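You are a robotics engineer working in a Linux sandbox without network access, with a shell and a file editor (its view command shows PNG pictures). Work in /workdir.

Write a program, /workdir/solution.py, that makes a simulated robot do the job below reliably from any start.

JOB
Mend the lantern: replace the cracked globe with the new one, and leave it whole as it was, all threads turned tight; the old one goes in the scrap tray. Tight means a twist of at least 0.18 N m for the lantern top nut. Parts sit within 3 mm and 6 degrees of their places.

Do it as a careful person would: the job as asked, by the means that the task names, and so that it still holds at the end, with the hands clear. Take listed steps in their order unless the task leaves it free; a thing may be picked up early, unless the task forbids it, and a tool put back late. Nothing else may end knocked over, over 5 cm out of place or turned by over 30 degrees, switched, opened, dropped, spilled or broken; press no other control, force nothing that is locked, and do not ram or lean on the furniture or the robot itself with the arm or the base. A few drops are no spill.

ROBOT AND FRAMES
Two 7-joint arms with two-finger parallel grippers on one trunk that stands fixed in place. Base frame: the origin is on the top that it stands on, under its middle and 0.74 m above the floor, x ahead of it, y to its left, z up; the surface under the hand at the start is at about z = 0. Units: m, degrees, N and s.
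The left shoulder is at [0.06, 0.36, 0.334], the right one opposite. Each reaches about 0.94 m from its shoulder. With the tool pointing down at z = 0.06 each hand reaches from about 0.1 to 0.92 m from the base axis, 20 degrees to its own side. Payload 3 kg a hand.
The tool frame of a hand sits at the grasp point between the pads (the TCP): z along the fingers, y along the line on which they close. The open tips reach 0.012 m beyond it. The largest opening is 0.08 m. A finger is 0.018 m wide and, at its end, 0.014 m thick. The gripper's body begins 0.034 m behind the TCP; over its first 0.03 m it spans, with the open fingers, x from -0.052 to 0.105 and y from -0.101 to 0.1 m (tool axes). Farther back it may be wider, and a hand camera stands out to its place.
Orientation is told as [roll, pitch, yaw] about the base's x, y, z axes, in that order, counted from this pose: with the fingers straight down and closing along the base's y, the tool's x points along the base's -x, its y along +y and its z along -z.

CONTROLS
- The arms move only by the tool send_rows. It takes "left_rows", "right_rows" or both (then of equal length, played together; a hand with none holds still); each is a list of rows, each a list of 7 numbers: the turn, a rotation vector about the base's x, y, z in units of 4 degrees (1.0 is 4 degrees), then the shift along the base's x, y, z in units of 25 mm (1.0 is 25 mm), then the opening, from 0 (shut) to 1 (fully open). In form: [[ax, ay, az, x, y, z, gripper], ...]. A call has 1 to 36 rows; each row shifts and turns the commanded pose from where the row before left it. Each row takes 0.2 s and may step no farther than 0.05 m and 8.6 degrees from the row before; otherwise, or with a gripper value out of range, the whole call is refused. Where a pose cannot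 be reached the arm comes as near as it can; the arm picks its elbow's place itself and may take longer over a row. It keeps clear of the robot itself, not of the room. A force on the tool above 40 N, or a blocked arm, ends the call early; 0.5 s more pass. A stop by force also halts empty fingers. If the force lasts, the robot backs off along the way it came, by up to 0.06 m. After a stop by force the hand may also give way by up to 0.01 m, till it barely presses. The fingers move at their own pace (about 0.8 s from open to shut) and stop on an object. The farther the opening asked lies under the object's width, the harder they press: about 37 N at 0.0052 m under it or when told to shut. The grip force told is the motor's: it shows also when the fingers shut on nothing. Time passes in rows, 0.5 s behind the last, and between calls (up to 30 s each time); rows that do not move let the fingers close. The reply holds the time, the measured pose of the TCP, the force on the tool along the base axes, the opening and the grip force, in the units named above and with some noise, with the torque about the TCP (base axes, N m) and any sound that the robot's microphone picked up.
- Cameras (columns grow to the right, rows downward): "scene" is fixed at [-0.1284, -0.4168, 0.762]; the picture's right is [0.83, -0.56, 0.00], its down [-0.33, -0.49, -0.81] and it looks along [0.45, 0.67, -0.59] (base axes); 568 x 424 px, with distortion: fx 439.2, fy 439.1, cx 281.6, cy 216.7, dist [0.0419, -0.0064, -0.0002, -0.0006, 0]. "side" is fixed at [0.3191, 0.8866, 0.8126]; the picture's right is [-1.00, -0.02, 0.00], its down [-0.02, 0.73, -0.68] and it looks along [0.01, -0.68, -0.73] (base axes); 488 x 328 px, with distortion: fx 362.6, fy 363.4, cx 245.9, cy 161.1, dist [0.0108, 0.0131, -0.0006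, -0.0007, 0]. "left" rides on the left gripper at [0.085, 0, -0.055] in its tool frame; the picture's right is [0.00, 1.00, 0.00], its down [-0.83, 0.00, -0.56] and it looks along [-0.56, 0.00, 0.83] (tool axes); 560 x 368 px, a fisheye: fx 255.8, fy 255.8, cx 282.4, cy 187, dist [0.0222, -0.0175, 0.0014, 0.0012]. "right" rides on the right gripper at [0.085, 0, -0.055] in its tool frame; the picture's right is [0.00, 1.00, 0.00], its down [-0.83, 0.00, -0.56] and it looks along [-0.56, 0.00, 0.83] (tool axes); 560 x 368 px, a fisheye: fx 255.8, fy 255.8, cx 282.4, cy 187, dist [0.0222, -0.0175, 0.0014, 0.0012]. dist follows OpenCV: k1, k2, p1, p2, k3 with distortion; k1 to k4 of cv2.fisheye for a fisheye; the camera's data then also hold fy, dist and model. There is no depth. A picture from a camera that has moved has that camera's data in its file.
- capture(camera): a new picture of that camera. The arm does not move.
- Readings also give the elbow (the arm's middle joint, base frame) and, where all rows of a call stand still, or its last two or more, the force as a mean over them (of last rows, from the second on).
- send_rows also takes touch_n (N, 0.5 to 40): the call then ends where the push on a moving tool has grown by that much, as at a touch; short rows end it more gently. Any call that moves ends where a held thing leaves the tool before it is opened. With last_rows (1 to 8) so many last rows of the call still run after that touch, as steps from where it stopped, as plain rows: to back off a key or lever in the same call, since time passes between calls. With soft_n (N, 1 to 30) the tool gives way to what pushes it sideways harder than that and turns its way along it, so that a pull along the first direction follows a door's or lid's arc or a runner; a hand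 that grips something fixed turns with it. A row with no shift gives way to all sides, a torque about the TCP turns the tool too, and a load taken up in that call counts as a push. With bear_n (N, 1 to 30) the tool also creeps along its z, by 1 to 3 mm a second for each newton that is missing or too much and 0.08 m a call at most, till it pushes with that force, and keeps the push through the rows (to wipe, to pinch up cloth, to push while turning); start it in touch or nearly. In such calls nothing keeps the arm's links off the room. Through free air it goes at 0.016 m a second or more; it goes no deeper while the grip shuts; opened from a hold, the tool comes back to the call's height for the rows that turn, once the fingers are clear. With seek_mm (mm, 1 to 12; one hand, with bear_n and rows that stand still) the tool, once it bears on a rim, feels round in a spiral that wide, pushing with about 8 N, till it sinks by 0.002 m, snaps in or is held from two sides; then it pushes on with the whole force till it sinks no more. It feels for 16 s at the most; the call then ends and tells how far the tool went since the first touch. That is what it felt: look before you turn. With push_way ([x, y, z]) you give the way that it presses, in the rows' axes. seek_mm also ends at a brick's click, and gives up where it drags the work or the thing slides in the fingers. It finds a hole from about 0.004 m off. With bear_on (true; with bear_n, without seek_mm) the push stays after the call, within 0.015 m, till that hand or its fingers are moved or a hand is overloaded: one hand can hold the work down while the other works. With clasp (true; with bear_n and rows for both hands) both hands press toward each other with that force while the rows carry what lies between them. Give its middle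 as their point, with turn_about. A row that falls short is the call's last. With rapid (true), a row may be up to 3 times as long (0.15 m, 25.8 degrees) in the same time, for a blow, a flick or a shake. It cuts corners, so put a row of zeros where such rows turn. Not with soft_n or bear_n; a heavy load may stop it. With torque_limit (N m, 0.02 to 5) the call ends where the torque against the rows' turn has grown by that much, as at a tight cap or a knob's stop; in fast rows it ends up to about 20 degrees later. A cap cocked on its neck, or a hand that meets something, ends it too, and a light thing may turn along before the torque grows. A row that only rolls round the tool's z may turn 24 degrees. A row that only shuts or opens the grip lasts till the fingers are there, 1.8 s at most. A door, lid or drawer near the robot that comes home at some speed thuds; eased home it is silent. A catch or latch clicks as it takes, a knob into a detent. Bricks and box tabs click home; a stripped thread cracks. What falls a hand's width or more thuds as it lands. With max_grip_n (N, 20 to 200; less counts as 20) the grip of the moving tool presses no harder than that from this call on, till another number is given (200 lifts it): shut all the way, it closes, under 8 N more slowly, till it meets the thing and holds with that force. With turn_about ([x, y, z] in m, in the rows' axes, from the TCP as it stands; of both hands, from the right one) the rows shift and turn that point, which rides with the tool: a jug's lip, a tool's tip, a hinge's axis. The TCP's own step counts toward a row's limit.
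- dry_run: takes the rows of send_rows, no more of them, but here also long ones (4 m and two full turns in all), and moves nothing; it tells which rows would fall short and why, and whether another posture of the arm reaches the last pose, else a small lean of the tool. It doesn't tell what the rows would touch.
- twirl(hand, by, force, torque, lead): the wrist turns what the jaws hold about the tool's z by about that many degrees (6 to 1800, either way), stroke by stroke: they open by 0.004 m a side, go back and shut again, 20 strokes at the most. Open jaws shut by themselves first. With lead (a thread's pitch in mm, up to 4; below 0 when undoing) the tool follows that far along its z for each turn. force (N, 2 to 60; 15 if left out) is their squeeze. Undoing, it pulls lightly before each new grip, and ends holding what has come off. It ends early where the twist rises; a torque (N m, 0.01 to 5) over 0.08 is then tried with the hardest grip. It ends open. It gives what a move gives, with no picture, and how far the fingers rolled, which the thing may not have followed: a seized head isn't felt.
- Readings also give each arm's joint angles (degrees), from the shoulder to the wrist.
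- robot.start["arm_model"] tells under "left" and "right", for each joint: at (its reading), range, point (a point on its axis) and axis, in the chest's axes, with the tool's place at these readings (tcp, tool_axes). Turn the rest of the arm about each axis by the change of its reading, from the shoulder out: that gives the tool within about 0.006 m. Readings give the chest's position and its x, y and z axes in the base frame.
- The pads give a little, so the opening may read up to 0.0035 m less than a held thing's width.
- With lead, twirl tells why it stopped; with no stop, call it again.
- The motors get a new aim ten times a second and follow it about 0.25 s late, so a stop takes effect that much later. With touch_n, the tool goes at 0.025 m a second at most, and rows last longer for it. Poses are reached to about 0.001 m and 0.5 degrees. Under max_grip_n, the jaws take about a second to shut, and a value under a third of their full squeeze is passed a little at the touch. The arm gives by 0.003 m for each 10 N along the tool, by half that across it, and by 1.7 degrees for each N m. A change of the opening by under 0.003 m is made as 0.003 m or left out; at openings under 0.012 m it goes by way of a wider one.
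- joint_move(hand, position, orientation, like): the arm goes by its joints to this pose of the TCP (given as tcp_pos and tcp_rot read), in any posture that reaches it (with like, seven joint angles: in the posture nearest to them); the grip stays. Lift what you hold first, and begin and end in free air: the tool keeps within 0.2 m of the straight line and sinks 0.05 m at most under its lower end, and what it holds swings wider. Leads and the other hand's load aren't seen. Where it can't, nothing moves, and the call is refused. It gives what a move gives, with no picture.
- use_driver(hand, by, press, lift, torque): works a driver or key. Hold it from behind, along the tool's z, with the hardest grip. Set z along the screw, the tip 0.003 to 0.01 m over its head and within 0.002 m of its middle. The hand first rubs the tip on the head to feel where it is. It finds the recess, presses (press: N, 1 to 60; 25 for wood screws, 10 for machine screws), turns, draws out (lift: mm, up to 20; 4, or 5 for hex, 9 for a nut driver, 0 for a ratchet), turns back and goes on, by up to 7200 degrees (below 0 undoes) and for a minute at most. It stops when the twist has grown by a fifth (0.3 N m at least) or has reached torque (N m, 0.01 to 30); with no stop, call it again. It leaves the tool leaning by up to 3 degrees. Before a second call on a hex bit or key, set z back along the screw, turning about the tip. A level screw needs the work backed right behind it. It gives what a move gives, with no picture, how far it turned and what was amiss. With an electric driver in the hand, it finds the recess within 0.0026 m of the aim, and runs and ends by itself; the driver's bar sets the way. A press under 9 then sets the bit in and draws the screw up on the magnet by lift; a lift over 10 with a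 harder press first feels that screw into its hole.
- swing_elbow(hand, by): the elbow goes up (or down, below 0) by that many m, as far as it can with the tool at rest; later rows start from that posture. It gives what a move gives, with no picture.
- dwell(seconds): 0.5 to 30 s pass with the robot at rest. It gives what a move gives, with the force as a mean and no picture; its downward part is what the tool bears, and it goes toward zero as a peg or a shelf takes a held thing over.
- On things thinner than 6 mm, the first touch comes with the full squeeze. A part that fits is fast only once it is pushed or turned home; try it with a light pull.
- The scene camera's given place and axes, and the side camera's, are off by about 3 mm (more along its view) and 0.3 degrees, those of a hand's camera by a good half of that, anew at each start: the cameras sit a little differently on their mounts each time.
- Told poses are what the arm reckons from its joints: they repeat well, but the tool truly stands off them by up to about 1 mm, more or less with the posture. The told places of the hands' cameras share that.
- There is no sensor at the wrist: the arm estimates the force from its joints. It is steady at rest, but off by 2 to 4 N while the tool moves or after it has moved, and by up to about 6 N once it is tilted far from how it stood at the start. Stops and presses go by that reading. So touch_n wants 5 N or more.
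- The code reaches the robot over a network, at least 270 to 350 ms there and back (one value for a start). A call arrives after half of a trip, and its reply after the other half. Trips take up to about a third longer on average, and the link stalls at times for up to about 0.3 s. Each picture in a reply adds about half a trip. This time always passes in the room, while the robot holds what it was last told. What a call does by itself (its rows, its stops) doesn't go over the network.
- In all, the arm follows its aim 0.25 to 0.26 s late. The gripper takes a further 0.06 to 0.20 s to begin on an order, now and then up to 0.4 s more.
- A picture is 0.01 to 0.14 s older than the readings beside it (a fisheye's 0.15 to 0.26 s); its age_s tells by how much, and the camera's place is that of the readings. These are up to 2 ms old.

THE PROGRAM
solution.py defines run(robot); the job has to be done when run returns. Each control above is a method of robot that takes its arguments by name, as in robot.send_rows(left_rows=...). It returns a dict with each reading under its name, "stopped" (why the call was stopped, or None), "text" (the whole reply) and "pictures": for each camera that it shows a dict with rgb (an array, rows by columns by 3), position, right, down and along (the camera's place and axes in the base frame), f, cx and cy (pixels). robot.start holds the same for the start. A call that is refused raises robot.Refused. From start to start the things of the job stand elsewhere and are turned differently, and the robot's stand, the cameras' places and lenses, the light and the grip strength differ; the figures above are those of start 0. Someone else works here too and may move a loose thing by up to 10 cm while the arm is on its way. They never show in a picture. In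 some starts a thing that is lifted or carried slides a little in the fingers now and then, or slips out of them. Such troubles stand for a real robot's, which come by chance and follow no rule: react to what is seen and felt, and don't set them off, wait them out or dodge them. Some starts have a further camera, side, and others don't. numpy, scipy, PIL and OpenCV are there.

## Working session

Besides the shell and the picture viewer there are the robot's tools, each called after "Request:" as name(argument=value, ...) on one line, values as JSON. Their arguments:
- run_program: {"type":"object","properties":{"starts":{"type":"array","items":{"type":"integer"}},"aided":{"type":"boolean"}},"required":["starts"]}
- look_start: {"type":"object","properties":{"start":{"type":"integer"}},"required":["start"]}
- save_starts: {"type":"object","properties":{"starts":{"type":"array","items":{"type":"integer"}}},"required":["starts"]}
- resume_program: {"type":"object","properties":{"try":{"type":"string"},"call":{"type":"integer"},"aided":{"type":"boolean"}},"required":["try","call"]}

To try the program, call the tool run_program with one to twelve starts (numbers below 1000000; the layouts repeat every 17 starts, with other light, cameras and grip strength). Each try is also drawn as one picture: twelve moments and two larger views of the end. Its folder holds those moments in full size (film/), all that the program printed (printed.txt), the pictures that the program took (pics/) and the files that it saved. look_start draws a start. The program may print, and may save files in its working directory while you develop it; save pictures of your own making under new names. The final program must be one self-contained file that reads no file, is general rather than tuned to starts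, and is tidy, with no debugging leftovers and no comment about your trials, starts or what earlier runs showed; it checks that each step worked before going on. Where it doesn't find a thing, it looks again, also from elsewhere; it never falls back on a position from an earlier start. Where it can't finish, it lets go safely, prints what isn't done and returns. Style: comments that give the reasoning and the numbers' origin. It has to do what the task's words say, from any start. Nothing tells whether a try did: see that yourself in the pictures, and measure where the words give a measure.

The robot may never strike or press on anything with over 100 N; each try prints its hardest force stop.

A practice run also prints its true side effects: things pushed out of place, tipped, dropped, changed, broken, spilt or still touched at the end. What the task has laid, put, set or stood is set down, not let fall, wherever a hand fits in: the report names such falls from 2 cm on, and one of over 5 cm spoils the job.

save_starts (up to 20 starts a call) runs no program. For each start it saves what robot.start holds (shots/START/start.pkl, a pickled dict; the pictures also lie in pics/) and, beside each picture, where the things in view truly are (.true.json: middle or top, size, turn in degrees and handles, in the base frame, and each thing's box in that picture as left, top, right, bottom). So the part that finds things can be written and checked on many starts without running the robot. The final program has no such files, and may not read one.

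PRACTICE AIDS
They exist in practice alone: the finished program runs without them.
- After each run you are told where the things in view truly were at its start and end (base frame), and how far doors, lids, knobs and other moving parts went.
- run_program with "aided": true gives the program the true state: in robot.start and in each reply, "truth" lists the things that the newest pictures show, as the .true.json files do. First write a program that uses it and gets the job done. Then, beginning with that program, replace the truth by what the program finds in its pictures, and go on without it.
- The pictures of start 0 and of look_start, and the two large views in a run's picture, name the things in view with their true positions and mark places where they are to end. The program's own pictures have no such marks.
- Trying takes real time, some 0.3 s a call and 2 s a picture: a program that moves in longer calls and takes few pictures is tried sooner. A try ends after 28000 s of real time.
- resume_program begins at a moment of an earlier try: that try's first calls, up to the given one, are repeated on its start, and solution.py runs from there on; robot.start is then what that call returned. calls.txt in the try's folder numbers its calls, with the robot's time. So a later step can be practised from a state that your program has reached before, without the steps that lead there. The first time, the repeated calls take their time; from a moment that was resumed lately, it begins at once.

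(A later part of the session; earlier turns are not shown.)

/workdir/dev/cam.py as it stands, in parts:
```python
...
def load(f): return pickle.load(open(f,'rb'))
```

Request:
run_program(starts=[1,2,3,4,5,12], aided=true)

```text
start 1: the program ran to its end; ended at 52 s after 33 calls; force stops 0; side effects: none; picture: runs/007_start1/film.png
truly, at the start (base frame, m): gas lantern base middle [0.278, 0.079, 0.099], turned -42.0 degrees; new globe middle [0.123, 0.197, 0.035], turned -84.0 degrees; lantern hood middle [0.278, 0.079, 0.174], turned -42.0 degrees; lantern top nut middle [0.278, 0.079, 0.193], turned -42.0 degrees; cracked globe middle [0.278, 0.079, 0.112], turned -42.0 degrees; scrap tray top [0.27, -0.16, 0.004], turned -90.0 degrees; leaflet middle [0.607, 0.33, 0.133], turned -87.0 degrees
truly, at the end (base frame, m): gas lantern base middle [0.278, 0.079, 0.099], turned -42.0 degrees; new globe middle [0.123, 0.197, 0.035], turned -84.0 degrees; lantern hood middle [0.278, 0.079, 0.174], turned -42.0 degrees; lantern top nut middle [0.278, 0.079, 0.193], turned -42.0 degrees; cracked globe middle [0.278, 0.079, 0.112], turned -42.0 degrees; scrap tray top [0.27, -0.16, 0.004], turned -90.0 degrees; scrap tray middle [0.27, -0.16, 0.015], turned -90.0 degrees
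 t 5.9 left [0.2008, 0.8002, 0.4494] [0.1, -0.2, 72.3] F [0.0, 0.9, 0.6] M [-0.07, -0.21, 0.11] w 0.08 0.1 q [-34.1, -21.9, -32.4, 120.4, -11.9, 78.3, 10.2]
 t 8.1 right [0.4999, -0.1005, 0.3601] [0.1, 30.3, 30.0] F [-1.1, 0.5, -1.4] M [0.02, -0.09, -0.13] w 0.08 0.1 q [27.9, 12.4, 2.8, 95.8, -0.1, 102.0, 0.8]
 t 11.1 right [0.2703, -0.0202, 0.3602] [-0.2, 29.6, 44.6] F [0.6, 0.7, -1.7] M [-0.15, -0.07, -0.11] w 0.08 0.1 q [39.1, -8.3, 15.5, 121.2, 6.6, 96.2, 8.2]
 t 13.9 right [0.2994, 0.2207, 0.3595] [0.1, 30.4, 50.3] F [-0.1, 1.1, -2.3] M [-0.11, 0.04, -0.03] w 0.08 0.1 q [52.7, 40.3, 21.0, 55.6, -2.5, 114.6, 21.7]
 t 16.8 right [0.4995, 0.1582, 0.3799] [0.2, 19.8, 45.1] F [-0.1, -0.3, -1.1] M [-0.03, -0.12, -0.27] w 0.08 0.0 q [44.7, 52.9, 14.4, 28.3, -8.8, 119.1, 7.3]
 t 23.8 right [0.2779, 0.079, 0.2354] [-0.2, -0.1, -6.5] F [1.6, -1.7, 0.6] M [0.26, -0.02, 0.08] w 0.08 0.1 q [34.6, -2.4, 29.1, 136.6, 1.4, 45.7, 69.1]
 t 28.4 right [0.2774, 0.0791, 0.2349] [0.3, 35.0, 63.7] F [1.1, 0.3, -1.6] M [0.04, 0.2, -0.07] w 0.08 0.0 q [35.7, 20.4, 30.7, 107.3, -7.5, 90.3, 6.8]
 t 32.3 right [0.2784, 0.0791, 0.2148] [-0.1, 0.2, 83.4] F [1.3, -1.2, -0.2] M [0.24, 0.1, -0.08] w 0.08 0.1 q [30.7, 0.1, 32.9, 137.5, -0.3, 42.6, -19.6]
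 t 37.3 right [0.2774, 0.0792, 0.2352] [0.2, 0.0, 173.5] F [0.6, -1.1, -1.2] M [0.03, 0.05, -0.2] w 0.08 0.0 q [33.5, -2.4, 30.2, 136.6, 1.6, 45.7, -111.0]
 t 42.4 right [0.2779, 0.0784, 0.2152] [-0.1, -0.2, -106.7] F [-1.1, -0.3, 0.1] M [-0.01, -0.23, 0.08] w 0.08 0.0 q [36.4, 0.0, 27.1, 137.5, 0.2, 42.7, -189.9]
 t 46.5 right [0.2777, 0.0789, 0.2402] [0.2, 29.8, -155.8] F [0.1, 0.4, 0.2] M [-0.11, 0.07, -0.03] w 0.08 0.1 q [17.9, -11.6, 46.9, 149.6, -35.6, 19.1, -106.4]
 t 51.6 right [0.277, 0.0784, 0.2898] [0.1, 0.0, 108.7] F [1.1, -0.2, -1.9] M [0.05, 0.05, -0.18] w 0.08 0.1 q [14.7, -10.5, 47.8, 133.2, 9.7, 54.4, -52.3]

start 2: the program ran to its end; ended at 53 s after 33 calls; force stops 0; side effects: none; picture: runs/007_start2/film.png
truly, at the start (base frame, m): gas lantern base middle [0.207, 0.118, 0.099], turned -153.0 degrees; new globe middle [0.336, 0.104, 0.035], turned -125.0 degrees; lantern hood middle [0.207, 0.118, 0.174], turned -153.0 degrees; lantern top nut middle [0.207, 0.118, 0.193], turned -153.0 degrees; cracked globe middle [0.207, 0.118, 0.112], turned -153.0 degrees; scrap tray top [0.336, -0.091, 0.004], turned -63.0 degrees; leaflet middle [0.596, 0.244, 0.133], turned -94.0 degrees
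truly, at the end (base frame, m): gas lantern base middle [0.207, 0.118, 0.099], turned -153.0 degrees; new globe middle [0.336, 0.104, 0.035], turned -125.0 degrees; lantern hood middle [0.207, 0.118, 0.174], turned -153.0 degrees; lantern top nut middle [0.207, 0.118, 0.193], turned -153.0 degrees; cracked globe middle [0.207, 0.118, 0.112], turned -153.0 degrees; scrap tray top [0.336, -0.091, 0.004], turned -63.0 degrees; scrap tray middle [0.336, -0.091, 0.015], turned -63.0 degrees
 t 6.0 left [0.201, 0.7991, 0.4499] [0.1, 0.4, 71.6] F [1.3, 2.1, -0.4] M [-0.31, 0.02, 0.09] w 0.0799 0.1 q [-36.9, -21.0, -30.1, 120.0, -10.6, 78.9, 8.5]
 t 8.3 right [0.5005, -0.0996, 0.3601] [0.1, 30.2, 30.0] F [1.0, 0.8, -0.1] M [-0.05, 0.17, 0.03] w 0.0799 0.1 q [29.0, 12.5, 1.6, 95.6, 0.1, 102.0, 0.7]
 t 11.3 right [0.2696, -0.0201, 0.3602] [-0.2, 29.6, 45.1] F [1.6, -0.4, -1.2] M [0.04, 0.28, 0.02] w 0.0799 0.3 q [40.3, -8.4, 14.6, 121.2, 6.4, 96.2, 8.0]
 t 14.2 right [0.3002, 0.2204, 0.3599] [0.1, 30.3, 50.1] F [1.4, 0.1, -1.7] M [-0.01, 0.06, -0.28] w 0.0799 0.1 q [53.1, 40.1, 20.1, 55.8, -1.9, 114.5, 21.6]
 t 17.1 right [0.499, 0.1582, 0.3801] [0.2, 19.9, 44.9] F [1.0, 1.4, -0.4] M [-0.2, 0.13, 0.07] w 0.0799 0.1 q [46.3, 54.8, 10.3, 24.2, -6.1, 121.0, 6.7]
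 t 24.5 right [0.2065, 0.1173, 0.235] [0.0, -0.1, 2.9] F [1.0, 0.9, -0.1] M [0.15, 0.03, 0.13] w 0.0799 0.1 q [49.4, -0.7, 23.5, 135.0, 0.2, 45.7, 69.9]
 t 29.3 right [0.2072, 0.1187, 0.2349] [0.0, 35.2, 72.9] F [2.2, 0.3, 0.8] M [0.06, 0.09, -0.11] w 0.0799 0.0 q [53.4, 21.1, 21.7, 104.5, -5.8, 91.1, 5.0]
 t 33.2 right [0.2063, 0.1178, 0.2142] [-0.1, -0.1, 92.7] F [0.1, -0.2, 0.9] M [0.17, -0.01, 0.07] w 0.0799 0.0 q [48.9, 1.6, 24.0, 136.0, -1.0, 42.4, -19.0]
 t 38.2 right [0.2067, 0.1178, 0.2352] [0.2, 0.0, -177.4] F [-0.7, -0.6, 0.1] M [0.09, -0.05, 0.01] w 0.0799 0.1 q [48.7, -0.6, 24.2, 134.7, 0.3, 46.0, -109.8]
 t 43.1 right [0.2068, 0.1175, 0.2147] [0.2, 0.0, -97.5] F [0.4, 0.6, 0.0] M [0.18, -0.11, 0.01] w 0.0799 0.0 q [49.4, 1.5, 23.6, 135.9, -1.2, 42.6, -188.7]
 t 47.3 right [0.2072, 0.1179, 0.2399] [0.0, 30.0, -147.3] F [-1.9, 0.2, 0.7] M [0.15, -0.15, -0.04] w 0.0799 0.1 q [35.7, -7.8, 37.9, 146.9, -43.3, 21.6, -100.2]
 t 52.4 right [0.207, 0.1174, 0.2904] [0.0, 0.0, 118.1] F [0.4, 1.3, -1.8] M [-0.01, 0.19, 0.17] w 0.0799 0.0 q [35.8, -6.7, 36.5, 131.4, 4.9, 54.2, -48.9]

start 3: the program ran to its end; ended at 50 s after 33 calls; force stops 0; side effects: none; picture: runs/007_start3/film.png
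truly, at the start (base frame, m): gas lantern base middle [0.378, 0.156, 0.099], turned -60.0 degrees; new globe middle [0.213, 0.275, 0.035], turned -71.0 degrees; lantern hood middle [0.378, 0.156, 0.174], turned -60.0 degrees; lantern top nut middle [0.378, 0.156, 0.193], turned -60.0 degrees; cracked globe middle [0.378, 0.156, 0.112], turned -60.0 degrees; scrap tray top [0.27, -0.06, 0.004], turned -90.0 degrees; leaflet middle [0.595, 0.45, 0.133], turned -95.0 degrees
truly, at the end (base frame, m): gas lantern base middle [0.378, 0.156, 0.099], turned -60.0 degrees; new globe middle [0.213, 0.275, 0.035], turned -71.0 degrees; lantern hood middle [0.378, 0.156, 0.174], turned -60.0 degrees; lantern top nut middle [0.378, 0.156, 0.193], turned -60.0 degrees; cracked globe middle [0.378, 0.156, 0.112], turned -60.0 degrees; scrap tray top [0.27, -0.06, 0.004], turned -90.0 degrees; scrap tray middle [0.27, -0.06, 0.015], turned -90.0 degrees; leaflet middle [0.595, 0.45, 0.133], turned -95.0 degrees
 t 5.3 left [0.1995, 0.8005, 0.4497] [0.2, 0.2, 71.7] F [0.2, -0.2, 0.5] M [-0.04, 0.01, -0.03] w 0.0801 0.1 q [-29.3, -22.9, -36.2, 120.0, -13.7, 79.3, 11.0]
 t 7.5 right [0.4995, -0.1009, 0.3608] [0.2, 29.7, 29.9] F [-2.0, -1.1, 0.8] M [0.24, -0.24, -0.09] w 0.0801 0.1 q [24.7, 12.0, 6.2, 96.3, -0.4, 101.5, 1.3]
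 t 10.4 right [0.2697, -0.019, 0.3594] [-0.2, 30.0, 45.1] F [0.1, -3.5, 0.5] M [0.31, -0.03, -0.26] w 0.0801 0.1 q [36.1, -8.1, 18.6, 120.9, 6.8, 96.5, 7.7]
 t 13.3 right [0.3005, 0.2199, 0.3603] [-0.1, 30.3, 50.0] F [-1.6, -2.6, 0.7] M [0.22, -0.13, -0.06] w 0.0801 0.0 q [51.2, 40.5, 23.6, 55.8, -4.0, 114.6, 22.7]
 t 16.1 right [0.4991, 0.1585, 0.3792] [0.2, 19.9, 45.0] F [-2.1, -3.9, -0.6] M [0.31, -0.13, -0.1] w 0.0801 0.0 q [45.3, 53.2, 12.7, 27.7, -7.7, 119.4, 7.1]
 t 22.4 right [0.378, 0.1555, 0.2346] [-0.1, -0.1, -11.5] F [-2.8, -3.0, -0.3] M [0.41, -0.35, -0.18] w 0.0801 0.1 q [47.1, 16.2, 11.9, 112.5, -4.4, 51.8, 72.8]
 t 27.1 right [0.3788, 0.1562, 0.2343] [-0.2, 35.0, 58.4] F [-2.3, -4.1, 1.3] M [0.49, -0.12, -0.2] w 0.0801 0.0 q [44.5, 41.8, 20.4, 71.9, -10.5, 103.6, 6.6]
 t 31.0 right [0.3782, 0.1563, 0.215] [0.2, -0.1, 78.3] F [-1.9, -2.3, 0.9] M [0.34, -0.11, 0.04] w 0.0801 0.1 q [34.0, 19.3, 25.7, 113.2, -10.5, 49.7, -13.0]
 t 35.9 right [0.3774, 0.1561, 0.2343] [0.0, -0.1, 168.4] F [-0.7, -2.8, 1.2] M [0.34, -0.11, 0.06] w 0.0801 0.0 q [22.2, 20.1, 38.8, 112.1, -15.5, 53.1, -99.7]
 t 40.6 right [0.3778, 0.1561, 0.215] [-0.2, -0.1, -111.8] F [-0.7, -2.8, -0.6] M [0.49, -0.05, 0.02] w 0.0801 0.0 q [14.0, 25.3, 47.9, 112.4, -23.3, 52.6, -174.4]
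 t 44.6 right [0.3773, 0.1552, 0.2396] [0.1, 30.3, -161.6] F [-2.3, -0.5, 1.5] M [0.21, -0.1, 0.0] w 0.0801 0.0 q [27.9, 11.8, 32.7, 125.6, -54.5, 31.9, -95.3]
 t 49.7 right [0.3786, 0.1564, 0.2905] [-0.1, 0.3, 103.2] F [-1.5, -1.5, 0.1] M [0.18, -0.19, 0.02] w 0.0801 0.0 q [28.4, 14.4, 32.2, 108.6, -9.1, 59.7, -38.8]

start 4: the program ran to its end; ended at 55 s after 33 calls; force stops 0; side effects: none; picture: runs/007_start4/film.png
truly, at the start (base frame, m): gas lantern base middle [0.275, 0.11, 0.099], turned -62.0 degrees; new globe middle [0.218, 0.18, 0.035], turned -88.0 degrees; vent ring middle [0.275, 0.11, 0.152], turned -62.0 degrees; lantern hood middle [0.275, 0.11, 0.174], turned -62.0 degrees; lantern top nut middle [0.275, 0.11, 0.193], turned -62.0 degrees; cracked globe middle [0.275, 0.11, 0.112], turned -62.0 degrees; scrap tray top [0.27, -0.16, 0.004], turned -90.0 degrees; leaflet middle [0.562, 0.245, 0.133], turned -77.0 degrees
truly, at the end (base frame, m): gas lantern base middle [0.275, 0.11, 0.099], turned -62.0 degrees; new globe middle [0.218, 0.18, 0.035], turned -88.0 degrees; vent ring middle [0.275, 0.11, 0.152], turned -62.0 degrees; lantern hood middle [0.275, 0.11, 0.174], turned -62.0 degrees; lantern top nut middle [0.275, 0.11, 0.193], turned -62.0 degrees; cracked globe middle [0.275, 0.11, 0.112], turned -62.0 degrees; scrap tray top [0.27, -0.16, 0.004], turned -90.0 degrees; leaflet middle [0.562, 0.245, 0.133], turned -77.0 degrees; scrap tray middle [0.27, -0.16, 0.015], turned -90.0 degrees
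 t 6.2 left [0.2001, 0.8002, 0.4486] [-0.2, 0.2, 71.9] F [-0.4, 0.5, 0.7] M [-0.07, 0.02, -0.09] w 0.08 0.1 q [-34.5, -21.6, -32.2, 120.3, -11.3, 78.6, 9.3]
 t 8.5 right [0.499, -0.1, 0.3598] [0.2, 30.2, 30.2] F [-0.7, 0.2, 0.0] M [0.23, -0.05, -0.07] w 0.08 0.1 q [29.0, 12.3, 1.6, 96.0, 0.1, 101.9, 0.6]
 t 11.6 right [0.2702, -0.0197, 0.3604] [-0.2, 29.7, 44.8] F [-0.6, 1.5, -1.1] M [0.05, -0.02, 0.01] w 0.08 0.0 q [40.3, -8.2, 14.5, 121.0, 6.5, 96.3, 8.2]
 t 14.9 right [0.3011, 0.2197, 0.3593] [0.1, 29.9, 49.9] F [-0.8, 0.5, -0.7] M [0.04, -0.08, -0.01] w 0.08 0.0 q [52.9, 39.4, 20.0, 56.9, -1.8, 113.6, 21.6]
 t 18.3 right [0.4982, 0.1577, 0.379] [0.1, 20.2, 45.3] F [-0.8, 0.5, 0.6] M [0.03, -0.11, 0.06] w 0.08 0.1 q [47.0, 52.9, 7.2, 27.7, -3.7, 119.6, 5.9]
 t 25.7 right [0.2742, 0.1096, 0.2352] [-0.1, 0.0, -4.1] F [-1.4, 1.0, -0.5] M [0.03, -0.05, 0.33] w 0.08 0.1 q [48.3, 2.1, 17.2, 131.5, -0.8, 46.6, 70.2]
 t 30.4 right [0.2741, 0.1102, 0.2352] [-0.2, 35.2, 65.3] F [-0.3, 1.6, 0.0] M [0.11, -0.07, 0.08] w 0.08 0.1 q [48.8, 23.6, 19.1, 100.4, -5.6, 92.5, 5.0]
 t 34.5 right [0.275, 0.1105, 0.2143] [0.1, 0.0, 85.3] F [-0.8, 0.4, 0.7] M [-0.13, -0.05, 0.43] w 0.08 0.0 q [43.7, 4.5, 21.8, 132.3, -2.3, 43.6, -18.3]
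 t 39.7 right [0.2751, 0.1097, 0.2346] [0.0, 0.0, 175.1] F [-1.4, 0.9, 0.7] M [-0.01, -0.06, 0.16] w 0.08 0.0 q [40.9, 2.3, 24.6, 131.6, -1.3, 46.4, -108.7]
 t 44.9 right [0.2744, 0.1103, 0.215] [-0.1, -0.1, -104.7] F [-0.2, 0.1, 1.8] M [0.04, 0.02, 0.14] w 0.08 0.1 q [39.5, 4.5, 26.1, 132.3, -2.8, 43.7, -187.8]
 t 49.2 right [0.2745, 0.1101, 0.2394] [0.2, 29.9, -154.3] F [-0.5, 1.6, 1.8] M [0.04, 0.15, 0.34] w 0.08 0.1 q [32.7, -4.0, 33.4, 143.4, -46.9, 23.6, -98.3]
 t 54.6 right [0.2745, 0.1098, 0.2906] [-0.2, -0.1, 110.6] F [-1.9, 1.0, 0.5] M [-0.03, 0.03, 0.1] w 0.08 0.1 q [32.4, -3.2, 32.8, 128.3, 2.1, 54.3, -46.6]

start 5: the program ran to its end; ended at 51 s after 33 calls; force stops 0; side effects: none; picture: runs/007_start5/film.png
truly, at the start (base frame, m): gas lantern base middle [0.548, 0.17, 0.099], turned 25.0 degrees; new globe middle [0.406, 0.009, 0.035], turned 64.0 degrees; lantern hood middle [0.548, 0.17, 0.174], turned 25.0 degrees; lantern top nut middle [0.548, 0.17, 0.193], turned 25.0 degrees; cracked globe middle [0.548, 0.17, 0.112], turned 25.0 degrees; scrap tray top [0.38, 0.31, 0.004], turned 90.0 degrees; scrap tray middle [0.38, 0.31, 0.015], turned 90.0 degrees
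truly, at the end (base frame, m): gas lantern base middle [0.548, 0.17, 0.099], turned 25.0 degrees; new globe middle [0.406, 0.009, 0.035], turned 64.0 degrees; lantern hood middle [0.548, 0.17, 0.174], turned 25.0 degrees; lantern top nut middle [0.548, 0.17, 0.193], turned 25.0 degrees; cracked globe middle [0.548, 0.17, 0.112], turned 25.0 degrees; scrap tray top [0.38, 0.31, 0.004], turned 90.0 degrees; scrap tray middle [0.38, 0.31, 0.015], turned 90.0 degrees; potted parsley middle [0.02, 0.627, 0.121], turned 111.0 degrees
 t 5.3 left [0.1997, 0.8, 0.4503] [-0.4, 0.3, 72.1] F [-1.4, -0.3, -0.3] M [-0.02, -0.08, -0.07] w 0.0802 0.1 q [-29.5, -22.8, -36.2, 119.9, -13.0, 79.4, 11.0]
 t 7.6 right [0.5003, -0.1001, 0.3604] [0.3, 30.0, 30.1] F [-1.7, -1.2, 1.3] M [0.26, -0.21, -0.02] w 0.0802 0.1 q [22.1, 12.5, 9.2, 95.8, -0.9, 101.8, 1.6]
 t 10.6 right [0.2695, -0.0204, 0.3593] [-0.4, 29.8, 44.8] F [-1.4, -1.7, 0.3] M [0.29, -0.02, 0.0] w 0.0802 0.1 q [33.3, -8.5, 21.2, 121.2, 7.0, 96.5, 7.6]
 t 13.5 right [0.3005, 0.22, 0.3599] [0.2, 30.4, 49.9] F [-1.7, -2.4, 1.1] M [0.33, -0.22, -0.03] w 0.0802 0.0 q [49.8, 40.9, 25.9, 55.8, -4.9, 114.6, 23.5]
 t 16.5 right [0.4984, 0.158, 0.3793] [-0.1, 20.0, 44.9] F [-2.4, -0.2, 0.6] M [-0.01, -0.22, -0.03] w 0.0802 0.1 q [44.5, 55.0, 17.6, 24.7, -12.0, 121.0, 7.9]
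 t 22.8 right [0.5481, 0.1695, 0.2346] [0.3, -0.1, -22.6] F [-0.9, -0.5, 1.0] M [0.07, -0.11, 0.0] w 0.0802 0.1 q [42.0, 35.8, 7.0, 81.4, -4.6, 62.6, 72.4]
 t 26.7 right [0.547, 0.1691, 0.2484] [-5.8, 19.4, 14.5] F [-0.2, -1.2, 0.7] M [0.17, -0.17, -0.11] w 0.0802 0.0 q [41.7, 61.9, 12.3, 31.9, -4.9, 106.2, 33.4]
 t 30.9 right [0.5486, 0.1699, 0.2158] [0.1, -0.1, 67.3] F [0.4, -0.1, 1.1] M [0.01, 0.03, 0.0] w 0.0802 0.0 q [32.4, 38.8, 19.7, 81.5, -13.7, 62.0, -12.7]
 t 36.0 right [0.5481, 0.1697, 0.2354] [0.3, 0.2, 157.2] F [-1.1, 0.4, 1.6] M [-0.02, -0.22, -0.02] w 0.0802 0.0 q [22.5, 41.1, 34.2, 79.7, -24.0, 66.7, -97.5]
 t 41.1 right [0.5482, 0.1703, 0.2163] [-0.1, 0.0, -122.9] F [-1.5, -0.6, 0.9] M [0.02, -0.24, 0.01] w 0.0802 0.0 q [14.9, 46.8, 45.6, 80.1, -34.3, 67.3, -172.5]
 t 45.3 right [0.5478, 0.1704, 0.2404] [-0.1, 30.0, -172.6] F [-0.5, 1.8, 1.5] M [-0.29, -0.2, 0.02] w 0.0802 0.0 q [25.0, 30.2, 28.6, 99.8, -54.4, 41.5, -101.3]
 t 50.5 right [0.5476, 0.1699, 0.2903] [0.0, 0.0, 92.7] F [-0.2, -0.2, 0.4] M [0.06, -0.02, -0.1] w 0.0802 0.0 q [28.8, 36.0, 25.9, 76.3, -15.7, 71.2, -37.3]

start 12: the program ran to its end; ended at 43 s after 33 calls; force stops 0; side effects: none; picture: runs/007_start12/film.png
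truly, at the start (base frame, m): gas lantern base middle [0.193, 0.136, 0.099], turned -149.0 degrees; new globe middle [0.486, 0.175, 0.028], turned -11.0 degrees; vent ring middle [0.194, 0.136, 0.152], turned -150.0 degrees; lantern hood middle [0.193, 0.136, 0.175], turned -149.0 degrees; lantern top nut middle [0.193, 0.136, 0.193], turned -149.0 degrees; cracked globe middle [0.194, 0.136, 0.112], turned -150.0 degrees; scrap tray top [0.27, -0.16, 0.004], turned -90.0 degrees; leaflet middle [0.605, 0.242, 0.133], turned -81.0 degrees
truly, at the end (base frame, m): gas lantern base middle [0.193, 0.136, 0.099], turned -149.0 degrees; new globe middle [0.486, 0.175, 0.028], turned -11.0 degrees; lantern hood middle [0.193, 0.136, 0.175], turned -149.0 degrees; lantern top nut middle [0.193, 0.136, 0.193], turned -149.0 degrees; cracked globe middle [0.194, 0.136, 0.112], turned -150.0 degrees; scrap tray top [0.27, -0.16, 0.004], turned -90.0 degrees; scrap tray middle [0.27, -0.16, 0.015], turned -90.0 degrees
 t 5.2 left [0.1997, 0.7991, 0.4494] [0.0, 0.0, 72.1] F [-1.4, 0.1, 0.2] M [-0.07, -0.09, -0.14] w 0.08 0.1 q [-45.5, -19.9, -23.0, 120.6, -7.8, 77.9, 6.5]
 t 7.4 right [0.5005, -0.1001, 0.3605] [0.3, 29.9, 30.0] F [0.9, 0.1, 1.1] M [0.11, 0.14, -0.03] w 0.08 0.0 q [26.0, 12.3, 4.8, 95.9, -0.3, 101.7, 1.1]
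 t 10.3 right [0.2696, -0.0202, 0.3595] [-0.1, 30.1, 45.0] F [1.8, -0.3, 0.8] M [0.19, 0.06, -0.16] w 0.08 0.1 q [37.3, -8.2, 17.4, 121.0, 6.8, 96.6, 7.8]
 t 13.1 right [0.3005, 0.2195, 0.3608] [0.0, 30.2, 50.2] F [1.3, -0.6, 1.2] M [0.25, 0.17, -0.04] w 0.08 0.0 q [51.7, 40.2, 22.6, 55.9, -3.4, 114.5, 22.2]
 t 15.9 right [0.4988, 0.1596, 0.3798] [0.0, 19.7, 45.0] F [1.8, -1.1, 0.9] M [0.21, 0.25, 0.02] w 0.08 0.1 q [44.9, 53.4, 14.7, 27.4, -9.4, 119.4, 7.5]
 t 23.0 right [0.1921, 0.1362, 0.2347] [0.0, 0.5, 5.0] F [0.5, -1.6, 1.4] M [0.2, 0.15, 0.02] w 0.08 0.0 q [42.3, 1.9, 32.8, 132.1, -0.8, 46.5, 70.6]
 t 26.0 right [0.1923, 0.1363, 0.2422] [-4.8, 10.3, 25.4] F [0.7, -1.6, 0.9] M [0.32, 0.06, -0.08] w 0.08 0.1 q [41.2, 7.0, 33.2, 123.3, 0.8, 61.3, 48.2]
 t 28.4 right [0.1924, 0.1363, 0.2422] [-4.8, 10.3, 25.4] F [0.8, -1.5, 0.8] M [0.31, 0.06, -0.07] w 0.08 0.0 q [41.2, 7.1, 33.2, 123.3, 0.8, 61.3, 48.2]
 t 30.8 right [0.1924, 0.1363, 0.2422] [-4.8, 10.3, 25.4] F [0.8, -1.5, 0.9] M [0.32, 0.06, -0.07] w 0.08 0.1 q [41.2, 7.1, 33.2, 123.3, 0.8, 61.3, 48.2]
 t 37.9 right [0.1929, 0.1361, 0.2581] [-1.5, 0.5, -79.6] F [-0.7, -0.3, 0.0] M [0.11, 0.09, -0.19] w 0.08 0.2 q [-19.8, -45.5, 85.2, 126.8, 51.2, 69.2, 118.7]
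 t 40.3 right [0.1929, 0.1361, 0.2581] [-1.5, 0.5, -79.6] F [-0.7, -0.3, 0.1] M [0.11, 0.09, -0.2] w 0.08 0.0 q [-19.8, -45.5, 85.2, 126.8, 51.2, 69.2, 118.7]
 t 42.7 right [0.1929, 0.1361, 0.2581] [-1.5, 0.5, -79.6] F [-0.7, -0.3, 0.1] M [0.11, 0.09, -0.2] w 0.08 0.0 q [-19.8, -45.5, 85.2, 126.8, 51.2, 69.2, 118.7]
```

```bash
cd /workdir/dev; python3 -c "
from cam import *
rows=[]
for s,v in ((1,'s3'),(5,'s2'),(12,'s4')):
    pic=load(f'../runs/007_start{s}/{v}.pkl')['pic']; im=pic['rgb'].astype(np.float32)
    L=np.log(cv2.GaussianBlur(im,(0,0),1.2)+4); u=L[...,0]-L[...,1]; w=L[...,2]-L[...,1]
    m=(w>0.08)&(u<-0.08); u0,w0=np.median(u[m]),np.median(w[m]); print(s,u0,w0,np.median(im[m],0))
    a=np.clip(128+(u-u0)*600,0,255).astype(np.uint8); b=np.clip(128+(w-w0)*1000,0,255).astype(np.uint8)
    rows.append(np.hstack([pic['rgb'][:,:,::-1],cv2.cvtColor(a,8),cv2.cvtColor(b,8)])[:320])
cv2.imwrite('a.png',np.vstack(rows))
"
```

```text
1 -0.18601012 0.12079859 [109. 132. 150.]
5 -0.22574091 0.18282175 [ 96. 123. 148.]
12 -0.18166399 0.10137534 [ 90. 109. 120.]
```

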